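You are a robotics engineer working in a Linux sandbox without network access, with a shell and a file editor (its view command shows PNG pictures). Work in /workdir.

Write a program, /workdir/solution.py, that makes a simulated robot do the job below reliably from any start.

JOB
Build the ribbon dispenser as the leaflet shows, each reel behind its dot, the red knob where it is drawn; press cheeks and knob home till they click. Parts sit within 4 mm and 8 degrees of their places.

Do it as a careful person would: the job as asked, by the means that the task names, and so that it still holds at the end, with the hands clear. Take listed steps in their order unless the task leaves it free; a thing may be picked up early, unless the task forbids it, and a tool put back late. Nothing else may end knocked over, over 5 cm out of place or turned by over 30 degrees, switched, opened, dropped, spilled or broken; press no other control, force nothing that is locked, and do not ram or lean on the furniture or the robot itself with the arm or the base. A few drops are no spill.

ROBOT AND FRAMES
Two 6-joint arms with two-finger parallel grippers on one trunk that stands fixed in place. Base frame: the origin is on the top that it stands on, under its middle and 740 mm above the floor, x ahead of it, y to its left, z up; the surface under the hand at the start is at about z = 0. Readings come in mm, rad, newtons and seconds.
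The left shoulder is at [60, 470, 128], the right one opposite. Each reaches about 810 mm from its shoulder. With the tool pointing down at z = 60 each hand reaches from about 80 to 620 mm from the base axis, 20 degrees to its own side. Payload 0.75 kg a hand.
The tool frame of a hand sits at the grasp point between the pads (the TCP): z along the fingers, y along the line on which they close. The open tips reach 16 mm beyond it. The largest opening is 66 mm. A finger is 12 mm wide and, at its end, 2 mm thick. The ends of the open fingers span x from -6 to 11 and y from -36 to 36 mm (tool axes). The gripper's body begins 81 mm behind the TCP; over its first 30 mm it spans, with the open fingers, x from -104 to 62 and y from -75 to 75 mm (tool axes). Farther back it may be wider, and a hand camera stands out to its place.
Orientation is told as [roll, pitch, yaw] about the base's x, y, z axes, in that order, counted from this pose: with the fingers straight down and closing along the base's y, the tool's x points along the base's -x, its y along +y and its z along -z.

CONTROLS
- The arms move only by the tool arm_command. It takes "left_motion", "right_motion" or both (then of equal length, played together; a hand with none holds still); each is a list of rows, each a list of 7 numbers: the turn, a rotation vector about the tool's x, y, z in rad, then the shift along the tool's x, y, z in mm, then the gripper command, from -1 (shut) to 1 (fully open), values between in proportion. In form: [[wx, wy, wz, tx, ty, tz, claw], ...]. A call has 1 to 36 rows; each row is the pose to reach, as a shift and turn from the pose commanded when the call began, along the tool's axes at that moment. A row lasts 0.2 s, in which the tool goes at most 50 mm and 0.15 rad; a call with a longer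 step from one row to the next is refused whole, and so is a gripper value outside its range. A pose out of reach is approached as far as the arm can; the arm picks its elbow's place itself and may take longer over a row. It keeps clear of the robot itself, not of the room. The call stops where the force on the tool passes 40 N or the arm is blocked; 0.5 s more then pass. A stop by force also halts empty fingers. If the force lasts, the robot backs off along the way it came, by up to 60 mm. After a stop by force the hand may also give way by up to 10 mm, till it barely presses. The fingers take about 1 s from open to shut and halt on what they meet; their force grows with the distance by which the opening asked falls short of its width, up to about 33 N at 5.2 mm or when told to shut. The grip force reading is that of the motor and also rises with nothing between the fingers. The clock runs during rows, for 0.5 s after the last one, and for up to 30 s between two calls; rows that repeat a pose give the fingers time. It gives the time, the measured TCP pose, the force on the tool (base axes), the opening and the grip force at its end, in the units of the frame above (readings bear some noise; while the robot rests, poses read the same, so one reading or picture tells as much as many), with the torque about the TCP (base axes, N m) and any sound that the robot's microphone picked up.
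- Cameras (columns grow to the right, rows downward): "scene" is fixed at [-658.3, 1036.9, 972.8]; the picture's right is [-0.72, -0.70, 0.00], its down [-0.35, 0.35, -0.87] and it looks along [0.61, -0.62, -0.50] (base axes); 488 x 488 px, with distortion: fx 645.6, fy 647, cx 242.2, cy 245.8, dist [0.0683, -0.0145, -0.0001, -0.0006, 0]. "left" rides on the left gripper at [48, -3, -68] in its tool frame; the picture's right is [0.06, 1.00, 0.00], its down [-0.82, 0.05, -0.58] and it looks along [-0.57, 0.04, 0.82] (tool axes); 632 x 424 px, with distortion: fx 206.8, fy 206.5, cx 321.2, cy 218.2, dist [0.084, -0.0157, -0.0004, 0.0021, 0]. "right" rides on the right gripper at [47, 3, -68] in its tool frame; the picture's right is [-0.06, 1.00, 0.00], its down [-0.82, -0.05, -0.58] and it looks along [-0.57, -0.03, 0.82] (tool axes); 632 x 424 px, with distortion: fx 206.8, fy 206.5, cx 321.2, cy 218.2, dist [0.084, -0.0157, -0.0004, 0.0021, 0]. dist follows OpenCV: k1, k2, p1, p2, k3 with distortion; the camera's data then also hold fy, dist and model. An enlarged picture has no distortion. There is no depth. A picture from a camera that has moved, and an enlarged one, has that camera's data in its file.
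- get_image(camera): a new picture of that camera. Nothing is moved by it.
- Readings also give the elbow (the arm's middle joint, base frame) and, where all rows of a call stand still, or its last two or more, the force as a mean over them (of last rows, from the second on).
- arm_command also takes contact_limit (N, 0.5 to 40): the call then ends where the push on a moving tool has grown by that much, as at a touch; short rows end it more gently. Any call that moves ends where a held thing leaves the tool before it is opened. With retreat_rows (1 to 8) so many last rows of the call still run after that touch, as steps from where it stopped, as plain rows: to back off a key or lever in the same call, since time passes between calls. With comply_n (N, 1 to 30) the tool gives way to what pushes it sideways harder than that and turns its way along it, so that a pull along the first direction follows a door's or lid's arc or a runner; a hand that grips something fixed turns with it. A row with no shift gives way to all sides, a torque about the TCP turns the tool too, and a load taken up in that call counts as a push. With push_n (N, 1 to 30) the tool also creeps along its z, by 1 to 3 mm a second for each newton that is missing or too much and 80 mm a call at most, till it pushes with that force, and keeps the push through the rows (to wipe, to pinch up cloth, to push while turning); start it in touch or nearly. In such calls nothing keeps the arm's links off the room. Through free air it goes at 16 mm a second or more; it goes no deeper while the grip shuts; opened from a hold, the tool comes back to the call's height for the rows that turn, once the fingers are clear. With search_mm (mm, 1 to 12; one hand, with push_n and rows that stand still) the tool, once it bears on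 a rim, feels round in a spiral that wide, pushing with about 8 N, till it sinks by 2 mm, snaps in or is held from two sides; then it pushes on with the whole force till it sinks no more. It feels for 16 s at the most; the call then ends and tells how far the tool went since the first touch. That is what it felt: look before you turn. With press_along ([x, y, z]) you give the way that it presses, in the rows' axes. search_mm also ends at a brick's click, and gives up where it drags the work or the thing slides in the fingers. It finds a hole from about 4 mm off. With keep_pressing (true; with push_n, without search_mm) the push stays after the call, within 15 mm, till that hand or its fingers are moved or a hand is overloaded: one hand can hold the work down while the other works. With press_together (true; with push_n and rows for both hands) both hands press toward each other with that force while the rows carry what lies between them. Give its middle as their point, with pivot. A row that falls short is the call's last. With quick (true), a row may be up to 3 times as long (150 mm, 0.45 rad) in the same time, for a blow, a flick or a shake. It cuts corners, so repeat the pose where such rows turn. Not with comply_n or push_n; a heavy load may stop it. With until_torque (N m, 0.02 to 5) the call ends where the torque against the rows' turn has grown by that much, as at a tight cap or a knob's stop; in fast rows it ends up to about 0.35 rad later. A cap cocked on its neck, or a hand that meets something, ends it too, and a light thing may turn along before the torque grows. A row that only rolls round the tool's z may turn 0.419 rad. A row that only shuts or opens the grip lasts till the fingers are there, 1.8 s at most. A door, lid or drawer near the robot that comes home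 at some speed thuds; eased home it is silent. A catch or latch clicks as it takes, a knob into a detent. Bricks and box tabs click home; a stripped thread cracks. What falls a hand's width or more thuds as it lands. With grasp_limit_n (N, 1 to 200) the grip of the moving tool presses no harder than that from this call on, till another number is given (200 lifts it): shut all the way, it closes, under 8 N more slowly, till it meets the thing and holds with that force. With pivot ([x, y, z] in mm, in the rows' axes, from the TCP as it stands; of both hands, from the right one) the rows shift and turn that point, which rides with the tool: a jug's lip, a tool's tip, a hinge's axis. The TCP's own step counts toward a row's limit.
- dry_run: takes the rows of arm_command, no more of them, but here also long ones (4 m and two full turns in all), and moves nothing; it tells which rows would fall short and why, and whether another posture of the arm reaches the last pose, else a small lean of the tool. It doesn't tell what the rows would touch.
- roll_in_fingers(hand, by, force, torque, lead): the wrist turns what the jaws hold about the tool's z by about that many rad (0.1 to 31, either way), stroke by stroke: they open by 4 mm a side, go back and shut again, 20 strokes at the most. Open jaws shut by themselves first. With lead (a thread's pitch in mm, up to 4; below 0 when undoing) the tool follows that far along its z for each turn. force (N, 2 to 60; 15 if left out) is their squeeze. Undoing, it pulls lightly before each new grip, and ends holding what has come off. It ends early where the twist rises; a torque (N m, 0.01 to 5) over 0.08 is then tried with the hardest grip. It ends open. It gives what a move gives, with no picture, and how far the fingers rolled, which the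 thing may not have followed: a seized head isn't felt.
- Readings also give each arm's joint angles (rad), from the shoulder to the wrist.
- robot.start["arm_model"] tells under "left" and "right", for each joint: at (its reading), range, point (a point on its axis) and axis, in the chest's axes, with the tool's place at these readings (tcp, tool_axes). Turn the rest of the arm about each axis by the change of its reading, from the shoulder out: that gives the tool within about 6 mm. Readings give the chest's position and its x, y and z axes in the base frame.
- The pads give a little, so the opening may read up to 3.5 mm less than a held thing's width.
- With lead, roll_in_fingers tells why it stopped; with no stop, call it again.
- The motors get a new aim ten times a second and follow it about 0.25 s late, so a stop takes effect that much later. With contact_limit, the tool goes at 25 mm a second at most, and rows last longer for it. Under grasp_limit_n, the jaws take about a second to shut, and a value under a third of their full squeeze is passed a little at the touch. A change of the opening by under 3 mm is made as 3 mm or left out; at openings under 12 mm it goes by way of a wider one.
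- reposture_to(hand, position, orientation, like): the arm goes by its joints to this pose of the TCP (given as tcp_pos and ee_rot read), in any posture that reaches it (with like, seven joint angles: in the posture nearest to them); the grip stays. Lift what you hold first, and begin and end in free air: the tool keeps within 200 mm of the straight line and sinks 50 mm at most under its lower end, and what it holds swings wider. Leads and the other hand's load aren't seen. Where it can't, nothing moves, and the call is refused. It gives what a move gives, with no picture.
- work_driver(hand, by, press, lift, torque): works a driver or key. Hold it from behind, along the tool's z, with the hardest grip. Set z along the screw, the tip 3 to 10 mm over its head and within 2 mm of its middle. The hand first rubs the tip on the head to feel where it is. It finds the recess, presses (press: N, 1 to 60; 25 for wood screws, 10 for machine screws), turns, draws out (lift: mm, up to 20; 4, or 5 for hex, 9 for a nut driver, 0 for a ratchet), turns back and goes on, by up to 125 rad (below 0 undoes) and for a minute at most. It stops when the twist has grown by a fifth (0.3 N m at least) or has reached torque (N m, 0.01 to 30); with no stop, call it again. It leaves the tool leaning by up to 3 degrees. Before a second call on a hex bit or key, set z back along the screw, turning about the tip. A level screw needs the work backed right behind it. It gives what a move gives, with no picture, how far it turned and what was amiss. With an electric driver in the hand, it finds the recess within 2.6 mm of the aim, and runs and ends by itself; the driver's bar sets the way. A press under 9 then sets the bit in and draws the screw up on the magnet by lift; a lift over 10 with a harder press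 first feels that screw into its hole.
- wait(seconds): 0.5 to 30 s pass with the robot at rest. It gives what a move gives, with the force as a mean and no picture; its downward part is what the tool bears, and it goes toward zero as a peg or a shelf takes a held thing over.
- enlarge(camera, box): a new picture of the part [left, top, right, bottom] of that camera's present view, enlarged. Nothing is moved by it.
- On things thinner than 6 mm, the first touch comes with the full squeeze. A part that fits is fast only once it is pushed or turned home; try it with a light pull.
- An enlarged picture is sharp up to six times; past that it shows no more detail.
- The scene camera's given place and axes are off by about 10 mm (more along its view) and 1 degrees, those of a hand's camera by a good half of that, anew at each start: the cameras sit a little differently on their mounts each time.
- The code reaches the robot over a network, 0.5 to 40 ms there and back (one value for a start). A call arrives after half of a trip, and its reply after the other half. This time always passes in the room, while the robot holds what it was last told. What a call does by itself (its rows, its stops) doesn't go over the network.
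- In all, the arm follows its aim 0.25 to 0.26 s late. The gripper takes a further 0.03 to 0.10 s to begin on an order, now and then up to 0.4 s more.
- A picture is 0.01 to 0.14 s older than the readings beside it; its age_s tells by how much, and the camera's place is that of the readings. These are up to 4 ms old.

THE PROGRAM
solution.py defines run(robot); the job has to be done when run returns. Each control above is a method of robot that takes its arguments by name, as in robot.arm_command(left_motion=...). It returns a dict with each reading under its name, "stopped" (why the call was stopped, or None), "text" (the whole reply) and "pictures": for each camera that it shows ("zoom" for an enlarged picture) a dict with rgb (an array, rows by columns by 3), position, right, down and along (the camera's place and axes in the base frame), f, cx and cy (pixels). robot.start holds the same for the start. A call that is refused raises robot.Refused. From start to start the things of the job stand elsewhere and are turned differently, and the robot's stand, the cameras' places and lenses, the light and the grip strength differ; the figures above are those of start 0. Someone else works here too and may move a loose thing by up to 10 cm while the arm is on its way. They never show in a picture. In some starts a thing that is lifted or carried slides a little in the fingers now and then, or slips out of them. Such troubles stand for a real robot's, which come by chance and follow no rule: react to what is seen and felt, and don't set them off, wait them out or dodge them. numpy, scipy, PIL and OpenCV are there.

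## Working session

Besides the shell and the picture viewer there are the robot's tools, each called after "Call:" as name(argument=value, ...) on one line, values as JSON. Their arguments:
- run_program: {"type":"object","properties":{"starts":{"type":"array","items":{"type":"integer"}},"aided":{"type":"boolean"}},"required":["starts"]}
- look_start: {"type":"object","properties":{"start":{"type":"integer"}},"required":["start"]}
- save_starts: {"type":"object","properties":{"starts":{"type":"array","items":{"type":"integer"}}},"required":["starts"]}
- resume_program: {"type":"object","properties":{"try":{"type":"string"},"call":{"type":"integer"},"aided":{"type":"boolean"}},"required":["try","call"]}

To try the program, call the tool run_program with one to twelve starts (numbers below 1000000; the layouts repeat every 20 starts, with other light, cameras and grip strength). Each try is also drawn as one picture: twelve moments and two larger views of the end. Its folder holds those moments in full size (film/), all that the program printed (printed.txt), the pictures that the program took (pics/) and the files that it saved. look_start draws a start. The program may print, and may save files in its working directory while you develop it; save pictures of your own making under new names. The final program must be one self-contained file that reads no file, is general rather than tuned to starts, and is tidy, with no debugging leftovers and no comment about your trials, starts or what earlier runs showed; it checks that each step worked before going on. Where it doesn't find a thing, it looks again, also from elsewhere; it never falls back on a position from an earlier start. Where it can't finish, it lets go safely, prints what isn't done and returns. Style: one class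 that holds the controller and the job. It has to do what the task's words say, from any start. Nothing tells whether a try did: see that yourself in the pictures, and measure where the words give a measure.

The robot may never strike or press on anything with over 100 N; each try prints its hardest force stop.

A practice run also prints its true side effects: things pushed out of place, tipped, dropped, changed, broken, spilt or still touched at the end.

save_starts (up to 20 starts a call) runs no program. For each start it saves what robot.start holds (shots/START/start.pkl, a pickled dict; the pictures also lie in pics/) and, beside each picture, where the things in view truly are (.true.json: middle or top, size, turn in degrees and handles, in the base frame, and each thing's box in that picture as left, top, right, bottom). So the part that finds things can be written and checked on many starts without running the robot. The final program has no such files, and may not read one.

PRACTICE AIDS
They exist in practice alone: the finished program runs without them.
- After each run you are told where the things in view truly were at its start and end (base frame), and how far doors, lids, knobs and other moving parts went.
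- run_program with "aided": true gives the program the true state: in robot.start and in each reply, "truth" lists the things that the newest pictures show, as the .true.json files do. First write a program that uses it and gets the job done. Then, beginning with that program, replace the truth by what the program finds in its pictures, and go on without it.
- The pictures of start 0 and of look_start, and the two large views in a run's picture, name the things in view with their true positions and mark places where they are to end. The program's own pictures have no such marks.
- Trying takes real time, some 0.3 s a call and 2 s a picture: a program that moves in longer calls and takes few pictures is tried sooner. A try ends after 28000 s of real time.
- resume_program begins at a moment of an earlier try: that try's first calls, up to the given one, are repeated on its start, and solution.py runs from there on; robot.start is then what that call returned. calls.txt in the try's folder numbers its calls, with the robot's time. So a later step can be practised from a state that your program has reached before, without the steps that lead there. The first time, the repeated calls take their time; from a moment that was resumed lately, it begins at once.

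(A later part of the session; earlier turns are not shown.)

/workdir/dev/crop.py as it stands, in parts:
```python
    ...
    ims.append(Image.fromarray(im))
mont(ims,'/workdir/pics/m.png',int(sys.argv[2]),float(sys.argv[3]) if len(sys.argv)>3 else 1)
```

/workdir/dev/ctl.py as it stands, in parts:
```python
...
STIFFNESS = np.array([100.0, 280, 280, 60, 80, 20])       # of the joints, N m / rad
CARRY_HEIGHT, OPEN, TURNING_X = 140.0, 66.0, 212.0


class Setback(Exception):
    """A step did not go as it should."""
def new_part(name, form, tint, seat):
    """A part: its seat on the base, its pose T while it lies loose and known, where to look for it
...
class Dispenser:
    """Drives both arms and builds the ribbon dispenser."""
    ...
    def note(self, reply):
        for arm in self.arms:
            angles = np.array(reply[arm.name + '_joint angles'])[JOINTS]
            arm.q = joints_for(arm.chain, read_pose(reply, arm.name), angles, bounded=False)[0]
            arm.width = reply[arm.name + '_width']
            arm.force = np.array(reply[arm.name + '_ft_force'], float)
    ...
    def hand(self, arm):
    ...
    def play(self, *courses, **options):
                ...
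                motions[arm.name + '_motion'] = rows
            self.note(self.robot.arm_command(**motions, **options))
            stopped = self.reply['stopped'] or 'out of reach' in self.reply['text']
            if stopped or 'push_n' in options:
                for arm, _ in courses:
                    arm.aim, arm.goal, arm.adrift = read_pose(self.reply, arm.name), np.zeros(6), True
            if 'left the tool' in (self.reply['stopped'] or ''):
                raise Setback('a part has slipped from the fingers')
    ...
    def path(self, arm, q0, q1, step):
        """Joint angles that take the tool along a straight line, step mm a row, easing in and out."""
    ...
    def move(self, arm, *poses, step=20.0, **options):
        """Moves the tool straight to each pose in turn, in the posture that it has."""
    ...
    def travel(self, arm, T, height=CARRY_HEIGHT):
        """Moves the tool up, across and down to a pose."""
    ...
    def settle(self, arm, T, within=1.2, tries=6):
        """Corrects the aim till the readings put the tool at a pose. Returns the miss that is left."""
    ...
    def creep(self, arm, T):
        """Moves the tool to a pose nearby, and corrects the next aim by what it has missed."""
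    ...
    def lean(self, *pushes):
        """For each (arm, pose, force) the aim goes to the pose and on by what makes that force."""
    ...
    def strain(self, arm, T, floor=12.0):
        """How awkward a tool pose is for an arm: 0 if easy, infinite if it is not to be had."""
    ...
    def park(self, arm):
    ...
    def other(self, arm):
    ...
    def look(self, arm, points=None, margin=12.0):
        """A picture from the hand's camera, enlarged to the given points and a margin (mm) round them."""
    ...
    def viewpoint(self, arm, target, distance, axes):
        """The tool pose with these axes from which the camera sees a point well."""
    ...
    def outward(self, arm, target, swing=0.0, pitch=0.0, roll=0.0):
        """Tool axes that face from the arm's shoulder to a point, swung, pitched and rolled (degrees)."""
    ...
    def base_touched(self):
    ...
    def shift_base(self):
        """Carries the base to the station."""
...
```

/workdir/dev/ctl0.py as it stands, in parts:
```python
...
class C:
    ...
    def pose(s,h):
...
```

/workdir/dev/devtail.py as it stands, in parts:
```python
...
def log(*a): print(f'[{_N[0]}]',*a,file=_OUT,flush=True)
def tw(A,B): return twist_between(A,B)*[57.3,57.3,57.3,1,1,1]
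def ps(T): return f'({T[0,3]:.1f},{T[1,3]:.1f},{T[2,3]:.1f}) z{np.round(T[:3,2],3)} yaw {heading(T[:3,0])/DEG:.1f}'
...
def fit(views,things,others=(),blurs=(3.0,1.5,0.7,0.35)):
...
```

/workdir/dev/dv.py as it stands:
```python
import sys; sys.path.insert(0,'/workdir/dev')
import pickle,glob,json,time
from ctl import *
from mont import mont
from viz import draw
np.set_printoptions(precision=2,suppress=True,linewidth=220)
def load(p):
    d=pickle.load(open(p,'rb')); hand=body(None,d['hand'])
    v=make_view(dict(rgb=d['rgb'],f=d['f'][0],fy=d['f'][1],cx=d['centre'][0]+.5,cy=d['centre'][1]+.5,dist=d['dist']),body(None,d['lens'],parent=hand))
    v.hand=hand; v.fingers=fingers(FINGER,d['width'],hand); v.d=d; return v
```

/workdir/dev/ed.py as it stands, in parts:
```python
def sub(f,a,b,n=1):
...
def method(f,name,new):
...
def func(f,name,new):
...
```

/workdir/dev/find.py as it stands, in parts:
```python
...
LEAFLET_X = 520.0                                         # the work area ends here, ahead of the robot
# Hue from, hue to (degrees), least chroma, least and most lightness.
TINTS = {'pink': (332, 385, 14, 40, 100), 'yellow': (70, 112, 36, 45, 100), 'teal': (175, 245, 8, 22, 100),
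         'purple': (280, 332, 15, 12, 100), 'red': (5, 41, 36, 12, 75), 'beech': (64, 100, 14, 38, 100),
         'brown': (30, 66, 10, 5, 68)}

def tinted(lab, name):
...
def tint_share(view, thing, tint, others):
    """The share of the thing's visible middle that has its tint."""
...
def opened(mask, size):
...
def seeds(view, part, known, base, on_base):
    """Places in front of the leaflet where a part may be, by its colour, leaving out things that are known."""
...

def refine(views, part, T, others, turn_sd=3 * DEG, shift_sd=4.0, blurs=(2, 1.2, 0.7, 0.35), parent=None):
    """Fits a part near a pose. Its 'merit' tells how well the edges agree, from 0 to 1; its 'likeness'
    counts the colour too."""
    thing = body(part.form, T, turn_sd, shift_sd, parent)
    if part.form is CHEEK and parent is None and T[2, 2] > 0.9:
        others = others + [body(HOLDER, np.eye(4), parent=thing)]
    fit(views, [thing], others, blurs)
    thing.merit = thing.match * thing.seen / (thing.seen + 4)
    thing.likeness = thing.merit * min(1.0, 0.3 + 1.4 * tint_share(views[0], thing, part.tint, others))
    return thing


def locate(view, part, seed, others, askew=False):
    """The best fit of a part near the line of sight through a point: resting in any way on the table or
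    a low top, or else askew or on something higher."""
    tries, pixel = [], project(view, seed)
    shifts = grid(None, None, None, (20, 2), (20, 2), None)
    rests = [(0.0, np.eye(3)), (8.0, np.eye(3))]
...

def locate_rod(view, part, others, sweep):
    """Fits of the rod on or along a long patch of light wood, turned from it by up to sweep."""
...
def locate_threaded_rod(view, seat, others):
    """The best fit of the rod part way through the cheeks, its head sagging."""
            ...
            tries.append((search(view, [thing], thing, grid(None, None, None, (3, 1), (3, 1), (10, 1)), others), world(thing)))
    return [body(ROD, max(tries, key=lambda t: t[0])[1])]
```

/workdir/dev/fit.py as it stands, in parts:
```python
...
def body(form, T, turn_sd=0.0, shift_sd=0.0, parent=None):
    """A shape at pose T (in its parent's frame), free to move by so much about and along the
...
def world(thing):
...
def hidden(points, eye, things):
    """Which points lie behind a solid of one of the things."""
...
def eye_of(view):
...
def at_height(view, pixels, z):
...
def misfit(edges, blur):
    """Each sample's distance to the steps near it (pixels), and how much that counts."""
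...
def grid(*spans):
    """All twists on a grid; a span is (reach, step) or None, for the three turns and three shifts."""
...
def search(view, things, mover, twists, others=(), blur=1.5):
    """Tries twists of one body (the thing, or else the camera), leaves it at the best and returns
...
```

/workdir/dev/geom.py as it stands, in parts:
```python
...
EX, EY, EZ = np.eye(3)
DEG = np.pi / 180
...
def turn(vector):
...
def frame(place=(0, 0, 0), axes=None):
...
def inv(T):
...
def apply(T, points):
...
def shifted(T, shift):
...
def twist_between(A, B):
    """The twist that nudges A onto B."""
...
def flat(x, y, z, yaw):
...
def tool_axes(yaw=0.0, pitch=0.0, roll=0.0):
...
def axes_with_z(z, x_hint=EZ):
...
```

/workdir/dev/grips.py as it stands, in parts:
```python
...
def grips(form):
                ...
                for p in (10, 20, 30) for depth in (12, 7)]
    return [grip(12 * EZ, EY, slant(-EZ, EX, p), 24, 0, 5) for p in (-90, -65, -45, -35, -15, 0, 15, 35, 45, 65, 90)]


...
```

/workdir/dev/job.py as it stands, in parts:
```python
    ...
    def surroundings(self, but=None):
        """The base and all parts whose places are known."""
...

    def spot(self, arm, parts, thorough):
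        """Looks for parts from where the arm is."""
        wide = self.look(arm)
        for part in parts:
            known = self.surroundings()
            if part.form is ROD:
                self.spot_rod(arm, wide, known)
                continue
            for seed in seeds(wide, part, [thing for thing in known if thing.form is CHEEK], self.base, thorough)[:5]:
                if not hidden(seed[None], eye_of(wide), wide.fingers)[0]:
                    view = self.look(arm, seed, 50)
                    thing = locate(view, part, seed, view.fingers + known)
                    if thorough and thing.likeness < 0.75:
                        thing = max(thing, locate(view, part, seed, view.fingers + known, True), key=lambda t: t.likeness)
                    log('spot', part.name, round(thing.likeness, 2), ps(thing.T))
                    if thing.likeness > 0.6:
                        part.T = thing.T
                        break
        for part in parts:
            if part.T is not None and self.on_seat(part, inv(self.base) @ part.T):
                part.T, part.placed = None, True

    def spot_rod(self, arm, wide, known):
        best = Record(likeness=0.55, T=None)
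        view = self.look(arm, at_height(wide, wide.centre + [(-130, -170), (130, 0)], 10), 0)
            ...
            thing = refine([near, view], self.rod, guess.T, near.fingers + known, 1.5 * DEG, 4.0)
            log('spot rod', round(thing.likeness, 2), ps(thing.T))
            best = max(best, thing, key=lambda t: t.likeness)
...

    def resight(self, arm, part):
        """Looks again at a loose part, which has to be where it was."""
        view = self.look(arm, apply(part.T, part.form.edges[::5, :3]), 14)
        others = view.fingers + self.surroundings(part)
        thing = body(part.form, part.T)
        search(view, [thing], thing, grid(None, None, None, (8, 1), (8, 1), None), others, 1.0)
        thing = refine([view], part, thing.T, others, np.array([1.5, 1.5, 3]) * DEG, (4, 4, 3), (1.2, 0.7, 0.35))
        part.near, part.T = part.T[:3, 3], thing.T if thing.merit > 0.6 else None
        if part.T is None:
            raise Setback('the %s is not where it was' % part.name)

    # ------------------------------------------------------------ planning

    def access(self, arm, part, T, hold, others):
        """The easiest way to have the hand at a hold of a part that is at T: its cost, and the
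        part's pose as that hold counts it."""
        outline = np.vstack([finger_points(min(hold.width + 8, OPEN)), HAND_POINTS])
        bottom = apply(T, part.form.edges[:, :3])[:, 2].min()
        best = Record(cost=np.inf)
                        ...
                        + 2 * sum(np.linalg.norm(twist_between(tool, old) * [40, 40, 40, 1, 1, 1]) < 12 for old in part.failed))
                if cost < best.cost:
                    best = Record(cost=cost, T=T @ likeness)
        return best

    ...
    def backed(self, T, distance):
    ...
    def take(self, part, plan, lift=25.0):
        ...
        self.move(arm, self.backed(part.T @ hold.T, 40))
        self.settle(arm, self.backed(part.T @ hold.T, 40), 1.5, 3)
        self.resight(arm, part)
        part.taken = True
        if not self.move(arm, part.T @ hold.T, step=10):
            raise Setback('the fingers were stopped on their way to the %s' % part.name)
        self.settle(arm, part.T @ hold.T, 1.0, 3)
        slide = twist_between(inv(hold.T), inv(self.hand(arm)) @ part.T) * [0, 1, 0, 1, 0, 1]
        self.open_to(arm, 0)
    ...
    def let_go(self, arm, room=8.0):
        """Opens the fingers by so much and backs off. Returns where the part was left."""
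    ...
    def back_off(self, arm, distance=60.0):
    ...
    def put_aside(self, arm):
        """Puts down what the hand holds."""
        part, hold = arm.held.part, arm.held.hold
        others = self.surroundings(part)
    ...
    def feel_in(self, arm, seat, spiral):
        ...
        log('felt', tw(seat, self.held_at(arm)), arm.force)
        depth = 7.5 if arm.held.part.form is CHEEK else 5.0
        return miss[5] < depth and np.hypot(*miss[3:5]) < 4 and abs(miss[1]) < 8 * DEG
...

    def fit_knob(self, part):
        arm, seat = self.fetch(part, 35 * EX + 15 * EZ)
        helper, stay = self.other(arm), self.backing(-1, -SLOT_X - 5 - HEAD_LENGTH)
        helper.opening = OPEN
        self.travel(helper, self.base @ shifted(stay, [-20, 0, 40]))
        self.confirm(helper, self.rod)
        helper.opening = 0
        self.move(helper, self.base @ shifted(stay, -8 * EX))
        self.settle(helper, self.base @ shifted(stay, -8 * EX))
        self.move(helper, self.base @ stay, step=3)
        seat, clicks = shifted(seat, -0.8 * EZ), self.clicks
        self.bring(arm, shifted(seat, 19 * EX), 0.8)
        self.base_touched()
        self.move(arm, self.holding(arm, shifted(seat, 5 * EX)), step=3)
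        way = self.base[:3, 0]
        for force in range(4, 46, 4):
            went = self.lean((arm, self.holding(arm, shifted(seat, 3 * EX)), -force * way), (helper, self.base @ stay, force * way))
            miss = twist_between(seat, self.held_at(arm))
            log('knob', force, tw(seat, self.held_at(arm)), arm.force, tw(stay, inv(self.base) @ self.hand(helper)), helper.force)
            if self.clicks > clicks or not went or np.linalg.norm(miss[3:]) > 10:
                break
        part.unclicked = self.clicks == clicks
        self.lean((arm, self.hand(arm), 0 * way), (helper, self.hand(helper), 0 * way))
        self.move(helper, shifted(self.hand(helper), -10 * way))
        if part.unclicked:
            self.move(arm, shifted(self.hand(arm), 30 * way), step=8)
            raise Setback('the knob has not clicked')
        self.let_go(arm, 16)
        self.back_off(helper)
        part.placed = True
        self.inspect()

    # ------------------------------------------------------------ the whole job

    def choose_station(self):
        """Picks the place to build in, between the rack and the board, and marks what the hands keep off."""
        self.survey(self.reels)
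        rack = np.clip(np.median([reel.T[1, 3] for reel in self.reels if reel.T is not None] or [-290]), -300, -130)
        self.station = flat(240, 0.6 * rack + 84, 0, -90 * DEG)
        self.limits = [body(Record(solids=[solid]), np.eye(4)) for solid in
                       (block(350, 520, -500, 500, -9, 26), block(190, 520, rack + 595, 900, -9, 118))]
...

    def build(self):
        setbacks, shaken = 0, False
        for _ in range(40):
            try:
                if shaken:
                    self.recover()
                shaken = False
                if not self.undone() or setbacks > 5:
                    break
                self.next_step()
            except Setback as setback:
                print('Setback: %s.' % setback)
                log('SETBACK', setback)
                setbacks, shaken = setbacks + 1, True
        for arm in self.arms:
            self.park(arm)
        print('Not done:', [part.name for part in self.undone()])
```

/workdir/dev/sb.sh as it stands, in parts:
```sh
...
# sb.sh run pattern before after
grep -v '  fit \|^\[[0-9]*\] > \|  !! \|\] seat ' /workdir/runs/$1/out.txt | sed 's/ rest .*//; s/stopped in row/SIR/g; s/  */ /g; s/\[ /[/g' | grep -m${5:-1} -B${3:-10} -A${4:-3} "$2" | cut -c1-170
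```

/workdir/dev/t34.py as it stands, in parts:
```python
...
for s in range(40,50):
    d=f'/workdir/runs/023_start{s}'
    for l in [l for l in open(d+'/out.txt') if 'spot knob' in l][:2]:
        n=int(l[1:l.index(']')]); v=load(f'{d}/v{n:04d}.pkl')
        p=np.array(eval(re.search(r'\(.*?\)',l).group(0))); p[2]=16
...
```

```bash
cd /workdir/dev && python3 - <<'E'
from ed import *
func('kin.py','joints_for','''
def joints_for(chain, T, q, bounded=True):
    """The joint angles nearest to q for a tool pose, and by how far (mm) they miss it."""
    scale = np.array([200.0, 200, 200, 1, 1, 1])
    low, high = chain.limits.T if bounded else (-np.inf, np.inf)
    for _ in range(20):
        here, J = forward(chain, q)
        miss, J = twist_between(here, T) * scale, J * scale[:, None]
        step = np.linalg.solve(J.T @ J + 25 * np.eye(6), J.T @ miss)
        stuck = (q <= low) & (step < 0) | (q >= high) & (step > 0)
        if stuck.any():
            J = J * ~stuck
            step = np.linalg.solve(J.T @ J + 25 * np.eye(6), J.T @ miss)
        step *= min(1.0, 0.5 / max(np.abs(step).max(), 1e-9))
        before, q = q, np.clip(q + step, low, high)
        if np.abs(q - before).max() < 5e-5:
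            break
    return q, float(np.linalg.norm(miss))
''')
E
python3 - <<'E'
import sys; sys.path.insert(0,'/workdir/dev')
from dv import *
st=pickle.load(open('/workdir/shots/8/start.pkl','rb'))
class R: start=st
j=Dispenser(R); a=j.left
for z in (39,60,80,100,120,140):
    T=frame((473,67,z),tool_axes(-91*DEG)); q,m=posture_for(a.true,T); print(z,q,round(m,1),twist_between(T,forward(a.true,q)[0])*[57,57,57,1,1,1])
E
python3 t33.py
```

```text
39 [ 0.77  0.94  0.69 -0.    1.51 -0.82] 0.0 [-0. -0. -0. -0.  0. -0.]
60 [ 0.77  0.94  0.62 -0.    1.58 -0.82] 0.0 [-0. -0. -0. -0.  0. -0.]
80 [ 0.77  0.95  0.54 -0.    1.65 -0.82] 0.0 [-0. -0. -0. -0.  0. -0.]
100 [ 0.77  0.96  0.45 -0.    1.73 -0.82] 0.9 [-0.13 -0.13 -0.   -0.46  0.45 -0.19]
120 [ 0.77  0.93  0.45 -0.    1.75 -0.82] 5.3 [-0.73 -0.74 -0.   -2.6   2.54 -1.21]
140 [ 0.77  0.89  0.45 -0.    1.85 -0.82] 25.9 [  1.72   1.76   0.   -17.39  16.96   2.49]
flange pink 65 [[28.0, 58.0, 86.0], [14.0, 20.0, 36.0], [9.0, 31.0, 57.0]]
flange yellow 53 [[24.0, 50.0, 74.0], [14.0, 31.0, 42.0], [79.0, 86.0, 112.0]]
flange teal 47 [[18.0, 48.0, 70.0], [2.0, 12.0, 18.0], [153.0, 178.0, 261.0]]
flange purple 36 [[19.0, 49.0, 64.0], [10.0, 16.0, 20.0], [-49.0, -26.0, 25.0]]
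dots pink 30 [[63.0, 75.0, 85.0], [22.0, 35.0, 38.0], [-4.0, 12.0, 20.0]]
dots yellow 37 [[69.0, 85.0, 95.0], [59.0, 67.0, 75.0], [84.0, 91.0, 102.0]]
dots teal 37 [[41.0, 57.0, 67.0], [16.0, 24.0, 28.0], [188.0, 198.0, 218.0]]
dots purple 37 [[28.0, 45.0, 53.0], [24.0, 37.0, 44.0], [-49.0, -40.0, -32.0]]
core pink 72 [[36.0, 69.0, 88.0], [15.0, 22.0, 36.0], [-0.0, 16.0, 51.0]]
core yellow 79 [[30.0, 77.0, 97.0], [18.0, 42.0, 60.0], [82.0, 90.0, 105.0]]
core teal 74 [[31.0, 61.0, 80.0], [7.0, 17.0, 21.0], [164.0, 192.0, 222.0]]
core purple 60 [[27.0, 55.0, 75.0], [12.0, 22.0, 29.0], [-59.0, -40.0, -26.0]]
```

```bash
cd /workdir/dev && for s in 40 41 42 44 45 46 47 48 49; do echo $s; grep 'spot rod\|resight [a-z]* rod' ../runs/023_start$s/out.txt | head -6 | cut -c1-120; done; python3 - <<'E'
import sys; sys.path.insert(0,'/workdir/dev')
from dv import *
from PIL import Image
ims=[]
for s in (40,41,42,45,46,49):
    d=f'/workdir/runs/023_start{s}'
    l=[l for l in open(d+'/out.txt') if 'spot rod' in l][0]; n=int(l[1:l.index(']')])
    v=load(f'{d}/v{n-2:04d}.pkl'); im=v.rgb.copy()
    m=opened(tinted(v.lab,'beech'),3).astype(np.uint8)
    cv2.drawContours(im,cv2.findContours(m,cv2.RETR_EXTERNAL,cv2.CHAIN_APPROX_SIMPLE)[0],-1,(255,0,255),1)
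    ims.append(Image.fromarray(im))
mont(ims,'/workdir/pics/m.png',2,1)
E
```

```text
40
[301] spot rod 0.71 (399.7,273.1,8.7) z[-0.01 -1.   -0.01] yaw 87.2
[302] spot rod 0.84 (395.5,283.2,23.3) z[-0.01 -1.   -0.02] yaw 87.7
[303] spot rod 0.19 (375.3,52.3,9.4) z[ 0.02  1.   -0.02] yaw -91.4
[306] < resight left rod (394.5,279.6,26.3) z[-0.02 -1.   -0.01] yaw -94.2
[311] < resight left rod (394.2,280.4,27.4) z[-0.02 -1.    0.01] yaw 94.4
41
[316] spot rod 0.96 (381.6,245.9,28.1) z[-0.03 -1.    0.  ] yaw -91.7
[317] spot rod 0.95 (382.1,246.7,26.2) z[-0.03 -1.   -0.01] yaw 88.0
[318] spot rod 0.95 (382.2,246.9,25.9) z[-0.03 -1.   -0.01] yaw 88.7
[321] < resight left rod (381.2,245.2,27.3) z[-0.03 -1.    0.01] yaw 88.3
[326] < resight left rod (381.3,245.3,27.3) z[-0.03 -1.    0.01] yaw 88.3
42
[294] spot rod 0.55 (379.1,17.0,11.9) z[ 0.01  1.   -0.04] yaw -89.6
[295] spot rod 0.47 (378.2,19.8,18.3) z[ 0.01  1.   -0.04] yaw -89.6
[296] spot rod 0.65 (386.2,246.4,23.3) z[ 0.01 -1.   -0.02] yaw 90.3
[299] < resight left rod (384.7,243.1,25.4) z[ 0.   -1.   -0.01] yaw -90.0
[304] < resight left rod (384.8,243.5,26.4) z[ 0. -1.  0.] yaw 90.2
44
[303] spot rod 0.89 (384.7,234.8,25.1) z[ 0.05 -1.   -0.01] yaw 92.2
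[304] spot rod 0.89 (385.3,235.5,23.1) z[ 0.05 -1.   -0.02] yaw 92.3
[305] spot rod 0.51 (388.3,8.0,11.1) z[-0.03  1.   -0.04] yaw -87.4
[308] < resight left rod (384.1,233.0,26.2) z[ 0.04 -1.   -0.01] yaw -88.5
[312] < resight left rod (384.2,233.2,26.8) z[ 0.04 -1.    0.01] yaw 93.8
45
[330] spot rod 0.66 (375.6,65.2,21.7) z[ 0.02  1.   -0.05] yaw -90.8
[331] spot rod 0.7 (379.5,60.6,6.5) z[ 0.02  1.   -0.06] yaw -91.1
[332] spot rod 0.69 (376.8,63.7,16.6) z[ 0.03  1.   -0.08] yaw -91.1
[334] < resight left rod (379.4,59.9,3.5) z[ 0.02  1.   -0.06] yaw 159.9
[339] < resight left rod (379.7,62.1,1.4) z[ 0.01  1.   -0.05] yaw 164.2
[357] spot rod 0.66 (390.7,266.7,8.1) z[ 0.1  -0.99 -0.06] yaw 94.1
46
[268] spot rod 0.97 (366.9,140.0,24.7) z[ 0.08 -1.   -0.04] yaw 93.0
[269] spot rod 0.68 (381.5,-50.2,17.8) z[-0.07  1.    0.01] yaw 94.3
[270] spot rod 0.43 (470.5,170.5,15.2) z[ 0.1  -0.99 -0.05] yaw 95.8
[272] < resight left rod (365.7,139.0,26.7) z[ 0.07 -1.   -0.02] yaw -89.6
[277] < resight left rod (365.7,139.3,27.4) z[ 0.07 -1.    0.  ] yaw 117.4
47
[280] spot rod 0.61 (393.7,143.2,20.4) z[-0.03 -1.   -0.04] yaw 87.4
[281] spot rod 0.58 (393.2,143.1,21.9) z[-0.03 -1.   -0.05] yaw 87.4
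[282] spot rod 0.81 (392.6,142.9,23.9) z[-0.04 -1.   -0.03] yaw 87.4
[284] < resight left rod (391.0,141.5,26.2) z[-0.04 -1.   -0.01] yaw -93.7
[287] < resight left rod (391.0,142.0,27.2) z[-0.04 -1.    0.  ] yaw 90.5
48
[303] spot rod 0.95 (396.8,189.8,25.8) z[-0.08 -1.    0.02] yaw -94.9
[304] spot rod 0.95 (397.1,190.0,24.8) z[-0.08 -1.    0.02] yaw -95.8
[305] spot rod 0.6 (368.5,-28.4,25.5) z[ 0.1   0.99 -0.06] yaw -95.0
[308] < resight left rod (396.4,188.6,26.1) z[-0.09 -0.99  0.04] yaw 84.8
[311] < resight left rod (396.3,188.4,26.1) z[-0.09 -0.99  0.04] yaw 84.8
49
[480] spot rod 0.94 (385.8,199.0,24.9) z[ 0.02 -1.   -0.01] yaw 93.6
[481] spot rod 0.56 (381.1,-6.1,14.2) z[ 0.    1.   -0.06] yaw -89.6
[482] spot rod 0.52 (383.9,22.0,2.4) z[-0.    1.   -0.03] yaw -89.3
[485] < resight left rod (384.4,196.7,26.9) z[ 0.01 -1.    0.01] yaw 83.2
[489] < resight left rod (384.5,196.9,27.2) z[ 0.01 -1.    0.  ] yaw 82.3
```

View /workdir/pics/m.png

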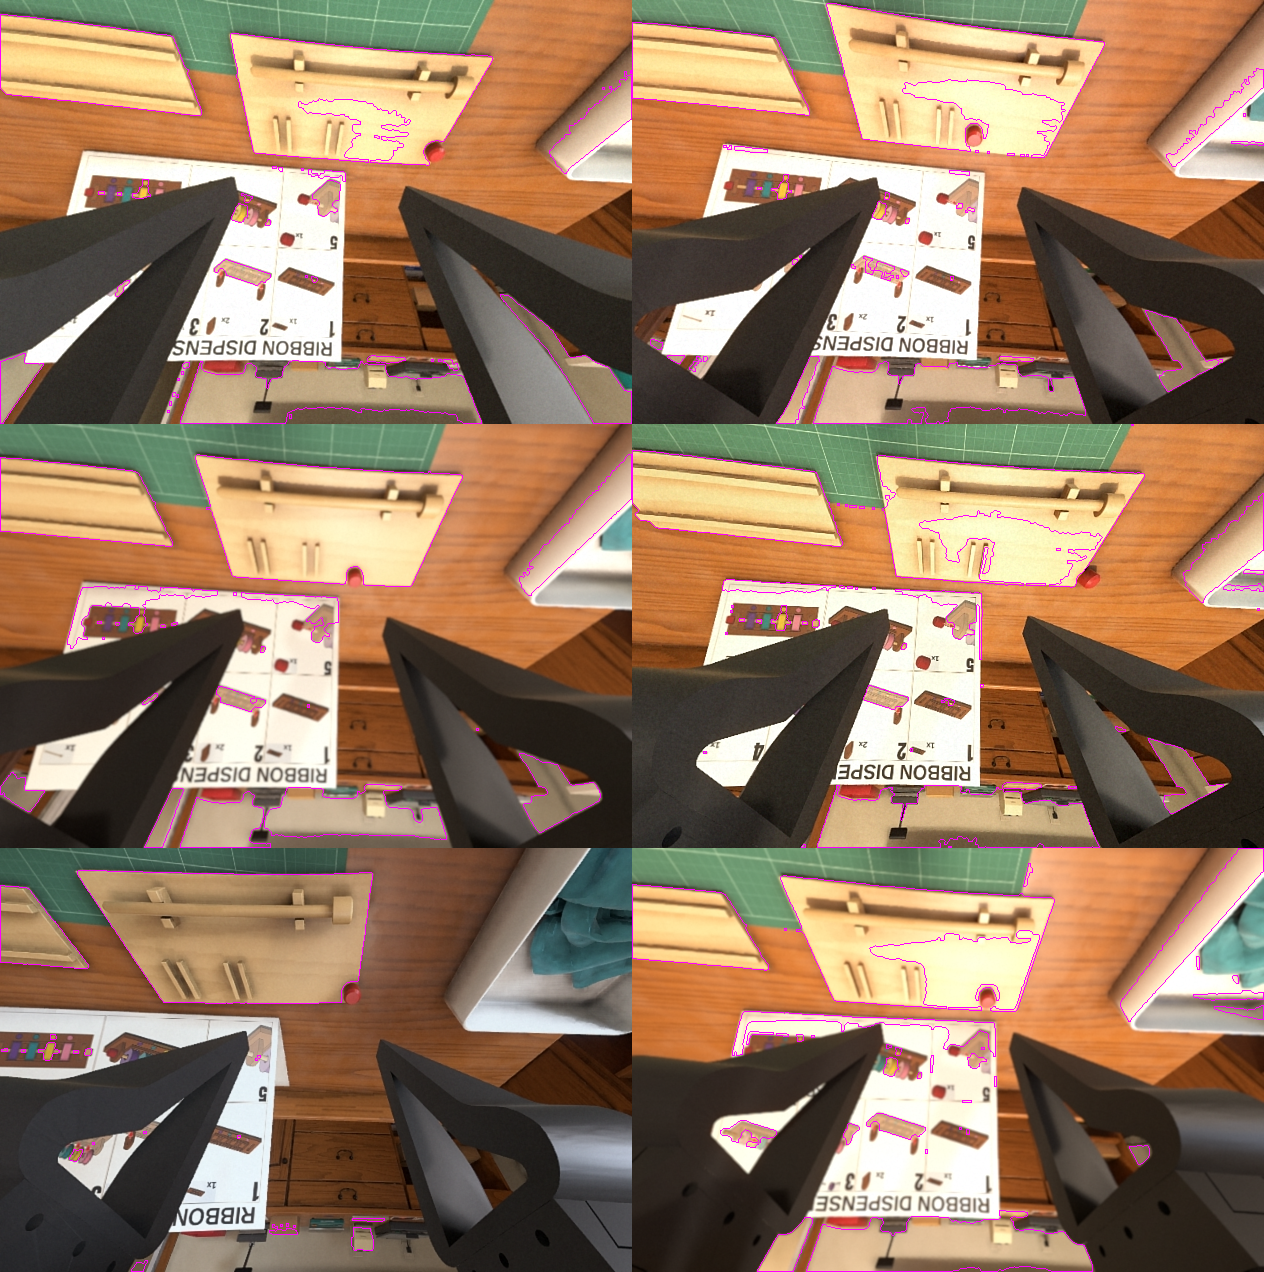

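```bash
cd /workdir/dev && cat > t35.py <<'E'
from dv import *
import re
part=new_part('rod',ROD,'beech',np.eye(4))
def head(views,t,others):
    g=fit(views,[body(ROD,t.T)],others,(0.35,))
    tr=np.concatenate([misfit(e,0.35)[2][e.local[:,2]<1] for e in g])
    return round(float(np.mean(tr>.5)),2),len(tr)
for s in (40,41,42,44,45,46,47,48,49):
    d=f'/workdir/runs/023_start{s}'
    L=[l for l in open(d+'/out.txt') if 'spot rod' in l or re.search('resight [a-z]* rod',l)][:5]
    n0=int(L[0][1:L[0].index(']')])-1
    for l in L:
        n=int(l[1:l.index(']')]); v=load(f'{d}/v{n:04d}.pkl')
        p=np.array(eval(re.search(r'\(.*?\)',l).group(0))); z=np.array(re.search(r'z\[(.*?)\]',l).group(1).split(),float)
        vs=[v,load(f'{d}/v{n0:04d}.pkl')] if 'spot' in l else [v]
        t=refine(vs,part,frame(p,axes_with_z(z)),v.fingers,1.5*DEG,1.0,(2,1.2,.7,.35))
        print(s,l.strip()[:62],'->',round(t.merit,2),head(vs[:1],t,v.fingers))
E
python3 t35.py
```

```text
40 [301] spot rod 0.71 (399.7,273.1,8.7) z[-0.01 -1.   -0.01] yaw -> 0.71 (0.33, 64)
40 [302] spot rod 0.84 (395.5,283.2,23.3) z[-0.01 -1.   -0.02] ya -> 0.89 (0.89, 64)
40 [303] spot rod 0.19 (375.3,52.3,9.4) z[ 0.02  1.   -0.02] yaw  -> 0.43 (0.42, 66)
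40 [306] < resight left rod (394.5,279.6,26.3) z[-0.02 -1.   -0.0 -> 0.83 (0.91, 76)
40 [311] < resight left rod (394.2,280.4,27.4) z[-0.02 -1.    0.0 -> 0.91 (0.87, 78)
41 [316] spot rod 0.96 (381.6,245.9,28.1) z[-0.03 -1.    0.  ] ya -> 0.96 (0.97, 64)
41 [317] spot rod 0.95 (382.1,246.7,26.2) z[-0.03 -1.   -0.01] ya -> 0.96 (0.94, 64)
41 [318] spot rod 0.95 (382.2,246.9,25.9) z[-0.03 -1.   -0.01] ya -> 0.96 (0.97, 64)
41 [321] < resight left rod (381.2,245.2,27.3) z[-0.03 -1.    0.0 -> 0.85 (0.91, 76)
41 [326] < resight left rod (381.3,245.3,27.3) z[-0.03 -1.    0.0 -> 0.89 (0.92, 78)
42 [294] spot rod 0.55 (379.1,17.0,11.9) z[ 0.01  1.   -0.04] yaw -> 0.61 (0.27, 66)
42 [295] spot rod 0.47 (378.2,19.8,18.3) z[ 0.01  1.   -0.04] yaw -> 0.53 (0.27, 66)
42 [296] spot rod 0.65 (386.2,246.4,23.3) z[ 0.01 -1.   -0.02] ya -> 0.93 (0.95, 65)
42 [299] < resight left rod (384.7,243.1,25.4) z[ 0.   -1.   -0.0 -> 0.8 (0.86, 77)
42 [304] < resight left rod (384.8,243.5,26.4) z[ 0. -1.  0.] yaw -> 0.84 (0.82, 78)
44 [303] spot rod 0.89 (384.7,234.8,25.1) z[ 0.05 -1.   -0.01] ya -> 0.91 (0.89, 65)
44 [304] spot rod 0.89 (385.3,235.5,23.1) z[ 0.05 -1.   -0.02] ya -> 0.89 (0.89, 65)
44 [305] spot rod 0.51 (388.3,8.0,11.1) z[-0.03  1.   -0.04] yaw  -> 0.51 (0.12, 66)
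44 [308] < resight left rod (384.1,233.0,26.2) z[ 0.04 -1.   -0.0 -> 0.84 (0.91, 76)
44 [312] < resight left rod (384.2,233.2,26.8) z[ 0.04 -1.    0.0 -> 0.89 (0.87, 78)
45 [330] spot rod 0.66 (375.6,65.2,21.7) z[ 0.02  1.   -0.05] yaw -> 0.66 (0.27, 66)
45 [331] spot rod 0.7 (379.5,60.6,6.5) z[ 0.02  1.   -0.06] yaw - -> 0.68 (0.3, 66)
45 [332] spot rod 0.69 (376.8,63.7,16.6) z[ 0.03  1.   -0.08] yaw -> 0.68 (0.32, 66)
45 [334] < resight left rod (379.4,59.9,3.5) z[ 0.02  1.   -0.06] -> 0.7 (0.33, 76)
45 [339] < resight left rod (379.7,62.1,1.4) z[ 0.01  1.   -0.05] -> 0.66 (0.28, 78)
46 [268] spot rod 0.97 (366.9,140.0,24.7) z[ 0.08 -1.   -0.04] ya -> 0.97 (0.93, 67)
46 [269] spot rod 0.68 (381.5,-50.2,17.8) z[-0.07  1.    0.01] ya -> 0.69 (0.05, 62)
46 [270] spot rod 0.43 (470.5,170.5,15.2) z[ 0.1  -0.99 -0.05] ya -> 0.46 (0.32, 63)
46 [272] < resight left rod (365.7,139.0,26.7) z[ 0.07 -1.   -0.0 -> 0.94 (0.97, 77)
46 [277] < resight left rod (365.7,139.3,27.4) z[ 0.07 -1.    0.  -> 0.95 (0.96, 79)
47 [280] spot rod 0.61 (393.7,143.2,20.4) z[-0.03 -1.   -0.04] ya -> 0.82 (0.9, 67)
47 [281] spot rod 0.58 (393.2,143.1,21.9) z[-0.03 -1.   -0.05] ya -> 0.84 (0.9, 67)
47 [282] spot rod 0.81 (392.6,142.9,23.9) z[-0.04 -1.   -0.03] ya -> 0.83 (0.93, 67)
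47 [284] < resight left rod (391.0,141.5,26.2) z[-0.04 -1.   -0.0 -> 0.84 (0.95, 76)
47 [287] < resight left rod (391.0,142.0,27.2) z[-0.04 -1.    0.  -> 0.87 (0.99, 79)
48 [303] spot rod 0.95 (396.8,189.8,25.8) z[-0.08 -1.    0.02] ya -> 0.95 (0.97, 66)
48 [304] spot rod 0.95 (397.1,190.0,24.8) z[-0.08 -1.    0.02] ya -> 0.95 (0.94, 66)
48 [305] spot rod 0.6 (368.5,-28.4,25.5) z[ 0.1   0.99 -0.06] yaw -> 0.61 (0.28, 64)
48 [308] < resight left rod (396.4,188.6,26.1) z[-0.09 -0.99  0.0 -> 0.82 (0.94, 77)
48 [311] < resight left rod (396.3,188.4,26.1) z[-0.09 -0.99  0.0 -> 0.8 (0.81, 78)
49 [480] spot rod 0.94 (385.8,199.0,24.9) z[ 0.02 -1.   -0.01] ya -> 0.94 (0.94, 66)
49 [481] spot rod 0.56 (381.1,-6.1,14.2) z[ 0.    1.   -0.06] yaw -> 0.56 (0.08, 65)
49 [482] spot rod 0.52 (383.9,22.0,2.4) z[-0.    1.   -0.03] yaw  -> 0.56 (0.09, 66)
49 [485] < resight left rod (384.4,196.7,26.9) z[ 0.01 -1.    0.0 -> 0.81 (0.83, 78)
49 [489] < resight left rod (384.5,196.9,27.2) z[ 0.01 -1.    0.  -> 0.87 (0.87, 78)
```

```bash
cd /workdir/dev && for s in 41 42 44 45 46 48 49; do echo == $s; grep '\] knob [0-9]' ../runs/023_start$s/out.txt | sed 's/  */ /g; s/\[ /[/g' | awk '{print $1,$3,$7,$8,$9,"F",$10,$11,$12,"H",$16,$17,$18}' | awk 'NR%2==1' | cut -c1-120; done
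```

```text
== 41
[472] 4 3.13 -0.78 1.23] F [0.1 -2.7 0.9] H -2.16 -0.98 -2.16]
[474] 12 2.69 -0.83 1.57] F [-0.4 -11. 0.2] H -1.96 -0.36 -1.64]
== 42
[448] 4 10.61 0.05 -6.1 F ] [-2.4 -13.1 H 0.35 -3.98 2.01
[546] 4 10.98 2.13 -4. F ] [-1.5 -11.4 H -0.07 -4.78 -0.61
[586] 8 2.98 -0.88 1.1 F ] [-0.6 -7.1 H 0.34 -2.83 1.2
[588] 16 2.06 0.1 1.51] F [-0.3 -13.1 0.5] H -2.53 1.29 -3.33]
== 44
[445] 4 3.65 -1.05 1.07] F [-0.5 -6.4 1. H -0.3 -0.6 -1.73
[447] 12 3.46 0.14 0.84] F [-0.5 -11.9 0.4] H -0.61 -1.72 -0.68]
== 45
[566] 4 3.45 -0.38 1.51] F [-1.1 -3.4 0.3] H -2.2 1.45 0.23]
[568] 12 1.39 0.1 1.98] F [-1.6 -10.4 -0.4] H -1.99 1.44 0.34]
[570] 20 0.32 0.89 2.15] F [-0.2 -16.3 -0.2] H -1.56 1.81 0.46]
== 46
[417] 4 2.83 -0.36 0.23] F [-0.3 -3.1 0.6] H -2.25 0.5 -1.47]
[419] 12 2.65 -0.65 0.42] F [-1.3 -10. -0.2] H -2.03 1.41 -1.06]
[421] 20 1.91 -0.99 1.63] F [-1.2 -13.2 -1.5] H -1.5 1.78 -0.88]
== 48
[445] 4 4.31 -1.42 -0.52] F [0.6 -2.3 -0.7] H -2.07 0.42 0.23]
[447] 12 2.86 -1.27 0.66] F [-0.6 -8.6 -1.4] H -1.88 0.53 0.43]
[449] 20 1.85 -0.89 1.41] F [0.1 -13.4 -1.5] H -1.78 0.83 0.23]
== 49
[632] 4 4.39 -0.82 2.15] F [-1.3 0.3 0.5] H -2.16 -0.03 -0.34]
[634] 12 3.7 -0.92 1.33] F [-0.6 -12.8 0.4] H -2.06 0.18 -0.35]
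```

```bash
cd /workdir/dev && python3 - <<'E'
from ed import *
# colours
sub('find.py',"""TINTS = {'pink': (332, 385, 14, 40, 100), 'yellow': (70, 112, 36, 45, 100), 'teal': (175, 245, 8, 22, 100),
         'purple': (280, 332, 15, 12, 100), 'red': (5, 41, 36, 12, 75), 'beech': (64, 100, 14, 38, 100),
         'brown': (30, 66, 10, 5, 68)}""",
"""TINTS = {'pink': (347, 390, 14, 40, 100), 'yellow': (70, 112, 36, 45, 100), 'teal': (170, 245, 8, 22, 100),
         'purple': (280, 347, 14, 12, 100), 'red': (5, 41, 36, 12, 75), 'beech': (64, 100, 14, 38, 100),
         'brown': (30, 66, 10, 5, 68)}""")
func('find.py','refine','''
def refine(views, part, T, others, turn_sd=3 * DEG, shift_sd=4.0, blurs=(2, 1.2, 0.7, 0.35), parent=None):
    """Fits a part near a pose. Its 'merit' tells how well the edges agree, from 0 to 1; its 'likeness'
    counts the colour too."""
    thing = body(part.form, T, turn_sd, shift_sd, parent)
    if part.form is CHEEK and parent is None and T[2, 2] > 0.9:
        others = others + [body(HOLDER, np.eye(4), parent=thing)]
    groups = fit(views, [thing], others, blurs)
    thing.merit = thing.match * thing.seen / (thing.seen + 4)
    if part.form is ROD and parent is None and groups:
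        head = misfit(groups[0], blurs[-1])[2][groups[0].local[:, 2] < 1]
        thing.merit = min(thing.merit, np.sum(head > 0.5) / (len(head) + 2))
    share = tint_share(views[0], thing, part.tint, others)
    mistaken = part.form is REEL and any(tint_share(views[0], thing, tint, others) > share for tint in COLOURS)
    thing.likeness = 0.0 if mistaken else thing.merit * min(1.0, 0.3 + 1.4 * share)
    return thing
''')
func('find.py','locate_rod','''
def wood_patches(view):
    """The outlines on the table of the patches of light wood that are long enough for the rod."""
    mask = opened(tinted(view.lab, 'beech'), 3).astype(np.uint8)
    patches = []
    for contour in cv2.findContours(mask, cv2.RETR_EXTERNAL, cv2.CHAIN_APPROX_SIMPLE)[0]:
        rim = at_height(view, contour[:, 0], 8.0)
        (x, y), sides, angle = cv2.minAreaRect(rim[:, :2].astype(np.float32))
        if 120 < max(sides) < 450 and np.hypot(x, y) < 700 and x < LEAFLET_X:
            patches.append(Record(rim=rim, width=min(sides), T=flat(x, y, 0, (angle + 90 * (sides[1] > sides[0])) * DEG)))
    return patches


def locate_rod(view, part, patch, others):
    """Fits of the rod on or along a patch of light wood, the best first."""
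    tries = []
    twists = grid(None, None, (6 * DEG, 1.5 * DEG), (40, 5), (min(patch.width / 2 + 6, 75), 2.5), None)
    for end in (0, np.pi):
        for z, dip in ((27.0, 0.0), (8.0, 1.5 * DEG), (16.0, 1.5 * DEG)):
            pivot = body(None, np.eye(4), parent=body(None, patch.T @ flat(0, 0, z, end)))
            thing = body(ROD, frame(axes=turn(EY * (90 * DEG + dip))) @ frame(-ROD.middle), parent=pivot)
            search(view, [thing], pivot, twists, others, 3.0)
            thing = body(ROD, np.eye(4), parent=body(None, world(thing)))
            search(view, [thing], thing, grid(None, None, None, (2, 1), (2, 1), (45, 1.5)), others)
            tries.append(refine([view], part, world(thing), others, 1.5 * DEG, 3.0))
    return sorted(tries, key=lambda thing: -thing.likeness)
''')
sub('grips.py',"for p in (-90, -65, -45, -35, -15, 0, 15, 35, 45, 65, 90)]","""
            for p in (-135, -125, -90, -65, -45, -35, -15, 0, 15, 35, 45, 65, 90, 125, 135)]""")
sub('grips.py',"24, 0, 5) \n","24, 0, 5)\n")
method('job.py','spot','''
    def spot(self, arm, parts, thorough):
        """Looks for parts from where the arm is."""
        wide = self.look(arm)
        for part in parts:
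            known = self.surroundings()
            if part.form is ROD:
                self.spot_rod(arm, wide, known)
                continue
            for seed in seeds(wide, part, [thing for thing in known if thing.form is CHEEK], self.base, thorough)[:5]:
                if not hidden(seed[None], eye_of(wide), wide.fingers)[0]:
                    view = self.look(arm, seed, 50)
                    thing = locate(view, part, seed, view.fingers + known)
                    if thorough and thing.likeness < 0.75:
                        askew = locate(view, part, seed, view.fingers + known, True)
                        thing = askew if askew.likeness > max(thing.likeness, 0.68) else thing
                    log('spot', part.name, round(thing.likeness, 2), ps(thing.T))
                    if thing.likeness > 0.6 and apply(thing.T, part.form.edges[:, :3])[:, 0].max() < LEAFLET_X + 5:
                        part.T = thing.T
                        break
        for part in parts:
            if part.T is not None and self.on_seat(part, inv(self.base) @ part.T):
                part.T, part.placed = None, True
''')
method('job.py','spot_rod','''
    def rod_guesses(self, arm, wide, known):
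        """Rough fits of the rod, each with the view that it was made in."""
        if self.rod.taken:
            yield locate_threaded_rod(wide, self.base @ self.rod.seat, wide.fingers + known), wide
        for patch in sorted(wood_patches(wide), key=lambda patch: np.linalg.norm(patch.T[:3, 3] - self.rod.near))[:3]:
            view = self.look(arm, patch.rim, 30)
            for guess in locate_rod(view, self.rod, patch, view.fingers + known)[:3]:
                yield guess, view

    def spot_rod(self, arm, wide, known):
        best = Record(likeness=0.55, T=None)
        for guess, view in self.rod_guesses(arm, wide, known):
            near = self.look(arm, apply(guess.T, [(0, 0, -10), (0, 0, 30)]), 25)
            search(near, [guess], guess, grid(None, None, None, (12, 1), (12, 1), None), near.fingers + known, 1.0)
            thing = refine([near, view], self.rod, guess.T, near.fingers + known, 1.5 * DEG, 4.0)
            log('spot rod', round(thing.likeness, 2), ps(thing.T))
            best = max(best, thing, key=lambda t: t.likeness)
            if best.likeness > 0.8:
                break
        self.rod.T = best.T
''')
sub('find.py',"    return [body(ROD, max(tries, key=lambda t: t[0])[1])]","    return body(ROD, max(tries, key=lambda t: t[0])[1])")
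method('job.py','survey','''
    def survey(self, parts, enough=1):
        """Looks for parts from one lookout after another, the nearest to where they should be first, till
        enough of them are found."""
        near, taken = parts[0].near, any(part.taken for part in parts)
        spots = [(arm, np.array([x, arm.side * y, 10.0])) for arm in self.arms
                 for x, y in ((430, 210 - 80 * (arm is self.left)), (300, 60), (400, 40), (280, 250), (400, 380),
                              (170, 180), (250, 450))]
        lookouts = [(arm, target, 0) for arm, target in sorted(spots, key=lambda spot: np.linalg.norm((spot[1] - near)[:2]))]
        if taken:
            arms = sorted(self.arms, key=lambda arm: -arm.side * near[1])
            lookouts[:0] = [(arm, near * [1, 1, 0], swing) for swing in (0, 70, -70) for arm in arms][self.surveys % 3:][:3]
        for count, (arm, target, swing) in enumerate(lookouts):
            missing = [part for part in parts if part.T is None and not part.placed]
            if len(parts) - len(missing) >= enough:
                return
            for axes in (tool_axes(swing * DEG, -15 * DEG), self.outward(arm, target, swing, 25), self.outward(arm, target, swing)):
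                T = self.viewpoint(arm, target, 320, axes)
                if self.strain(arm, T) < np.inf and not arm.held:
                    self.park(self.other(arm))
                    arm.opening = OPEN
                    self.travel(arm, T)
                    self.surveys += 1
                    self.spot(arm, missing, taken or count > 1)
                    break
''')
sub('job.py',"self.survey(self.reels)","self.survey(self.reels, 4)")
method('job.py','resight','''
    def resight(self, arm, part):
        """Looks again at a loose part, which has to be about where it was."""
        view = self.look(arm, apply(part.T, part.form.edges[::5, :3]), 16)
        others, best = view.fingers + self.surroundings(part), Record(merit=0.6, T=None)
        for twists in (grid(None, None, None, (8, 1), (8, 1), None),
                       grid(None, None, (9 * DEG, 3 * DEG), (13.5, 1.5), (13.5, 1.5), (9, 3))):
            thing = body(part.form, part.T)
            search(view, [thing], thing, twists, others, 1.0)
            thing = refine([view], part, thing.T, others, np.array([1.5, 1.5, 3]) * DEG, (4, 4, 3), (1.2, 0.7, 0.35))
            log('resight', round(thing.merit, 2), tw(part.T, thing.T))
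            best = max(best, thing, key=lambda t: t.merit)
            if best.merit > 0.8:
                break
        part.near, part.T = part.T[:3, 3], best.T
        if part.T is None:
            raise Setback('the %s is not where it was' % part.name)
''')
sub('job.py',"""                if cost < best.cost:
                    best = Record(cost=cost, T=T @ likeness)""","""                if cost < best.cost:
                    cost += 2 * (self.strain(arm, self.backed(tool, 45)) == np.inf)
                    best = min(best, Record(cost=cost, T=T @ likeness), key=lambda way: way.cost)""")
sub('job.py',"""        self.settle(arm, self.backed(part.T @ hold.T, 40), 1.5, 3)
        self.resight(arm, part)
        part.taken = True
        if not self.move(arm, part.T @ hold.T, step=10):
            raise Setback('the fingers were stopped on their way to the %s' % part.name)
        self.settle(arm, part.T @ hold.T, 1.0, 3)
""","""        if self.settle(arm, self.backed(part.T @ hold.T, 40), 1.5, 3) > 10:
            raise Setback('the hand does not get to the %s' % part.name)
        self.resight(arm, part)
        part.taken, tool = True, part.T @ hold.T
        if not self.move(arm, self.backed(tool, 32), tool, step=10) or self.settle(arm, tool, 1.0, 3) > 5:
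            raise Setback('the fingers do not get round the %s' % part.name)
""")
sub('job.py',"depth = 7.5 if","depth = 9.0 if")
method('job.py','fit_knob','''
    def fit_knob(self, part):
        arm, seat = self.fetch(part, 35 * EX + 15 * EZ)
        helper, stay = self.other(arm), self.backing(-1, -SLOT_X - 5 - HEAD_LENGTH)
        helper.opening = OPEN
        self.travel(helper, self.base @ shifted(stay, [-20, 0, 40]))
        self.confirm(helper, self.rod)
        helper.opening = 0
        if not any(self.press_knob(arm, shifted(seat, (0, y, z)), stay)
                   for y, z in ((-0.5, 1), (-0.5, 3), (-0.5, -1), (1.5, 1), (-2.5, 1))):
            raise Setback('the knob has not clicked')
        part.placed, part.unclicked = True, False
        self.let_go(arm, 16)
        self.back_off(helper)
        self.inspect()

    def press_knob(self, arm, seat, stay):
        """Slides the knob onto the rod, and presses it against the other hand. Returns whether it has clicked."""
        helper, clicks = self.other(arm), self.clicks
        self.bring(arm, shifted(seat, 19 * EX), 0.8)
        self.move(helper, self.base @ shifted(stay, -8 * EX))
        self.settle(helper, self.base @ shifted(stay, -8 * EX))
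        self.move(helper, self.base @ stay, step=3)
        self.base_touched()
        for out in (14, 10):
            self.creep(arm, self.holding(arm, shifted(seat, out * EX)))
        way = self.base[:3, 0]
        for force in range(2, 46, 4):
            out = (self.held_at(arm) - seat)[0, 3]
            if out > 8 and force > 18 or self.miss(arm, self.holding(arm, shifted(seat, out * EX))) > 7:
                break
            went = self.lean((arm, self.holding(arm, shifted(seat, max(3.0, out - 3.5) * EX)), -force * way),
                             (helper, self.base @ stay, force * way))
            log('knob', force, tw(seat, self.held_at(arm)), arm.force, tw(stay, inv(self.base) @ self.hand(helper)), helper.force)
            if self.clicks > clicks or not went:
                break
        self.lean((arm, self.hand(arm), 0 * way), (helper, self.hand(helper), 0 * way))
        self.move(helper, shifted(self.hand(helper), -10 * way))
        if self.clicks == clicks:
            self.move(arm, shifted(self.hand(arm), (22 - (self.held_at(arm) - seat)[0, 3]) * way), step=8)
        return self.clicks > clicks
''')
E
./mk.sh; grep -n "knob" job.py | head -30
```

```text
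416:    # ------------------------------------------------------------ rod and knob
490:        of the rod; side is 1 for the knob's end."""
494:    def fit_knob(self, part):
501:        if not any(self.press_knob(arm, shifted(seat, (0, y, z)), stay)
503:            raise Setback('the knob has not clicked')
509:    def press_knob(self, arm, seat, stay):
510:        """Slides the knob onto the rod, and presses it against the other hand. Returns whether it has clicked."""
526:            log('knob', force, tw(seat, self.held_at(arm)), arm.force, tw(stay, inv(self.base) @ self.hand(helper)), helper.force)
605:            self.fit_rod(part) if part.form is ROD else self.fit_knob(part)
```

```bash
cd /workdir/dev && python3 - <<'E'
from ed import *
sub('job.py',"""            out = (self.held_at(arm) - seat)[0, 3]
            if out > 8 and force > 18 or self.miss(arm, self.holding(arm, shifted(seat, out * EX))) > 7:
""","""            out, *aside = (self.held_at(arm) - seat)[:3, 3]
            if out > 8 and force > 18 or np.hypot(*aside) > 7:
""")
method('job.py','build','''
    def build(self):
        """Does the job step by step. After a setback it gets clear, looks how things stand and goes on."""
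        setbacks, shaken = 0, False
        for _ in range(60):
            try:
                if shaken:
                    self.recover()
                shaken = False
                if not self.undone() or setbacks > MOST_SETBACKS:
                    break
                self.next_step()
            except Setback as setback:
                print('Setback: %s.' % setback)
                log('SETBACK', setback)
                setbacks, shaken = setbacks + 1, True
                if setbacks > MOST_SETBACKS + 2:
                    break
        self.finish()

    def finish(self):
        """Puts down what the hands still hold, takes them clear and tells what is not done."""
        for step in (self.get_clear, self.put_aside, self.park):
            for arm in self.arms:
                try:
                    step(arm)
                except Setback as setback:
                    print('Setback: %s.' % setback)
        missing = [part.name + (' (not clicked home)' if part.placed else '') for part in self.undone()]
        print('Not done: %s.' % ', '.join(missing) if missing else 'The ribbon dispenser is built.')
''')
sub('job.py','''        """Puts down what the hand holds."""
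        part, hold''','''        """Puts down what the hand holds, if anything."""
        if not arm.held:
            return
        part, hold''')
sub('job.py',"""            for arm in self.arms:
                if arm.held:
                    self.put_aside(arm)
            self.shift_base()""","""            for arm in self.arms:
                self.put_aside(arm)
            self.shift_base()""")
sub('ctl.py',"CARRY_HEIGHT, OPEN, TURNING_X = 140.0, 66.0, 212.0","CARRY_HEIGHT, OPEN, TURNING_X = 140.0, 66.0, 212.0\nMOST_SETBACKS = 6")
sub('ctl.py',"""            self.note(self.robot.arm_command(**motions, **options))
            stopped = self.reply['stopped'] or 'out of reach' in self.reply['text']
""","""            try:
                self.note(self.robot.arm_command(**motions, **options))
                stopped = self.reply['stopped'] or 'out of reach' in self.reply['text']
            except self.robot.Refused:
                stopped = True
""")
sub('devtail.py','>750','>900')
E
./mk.sh
```

```text
(no output)
```

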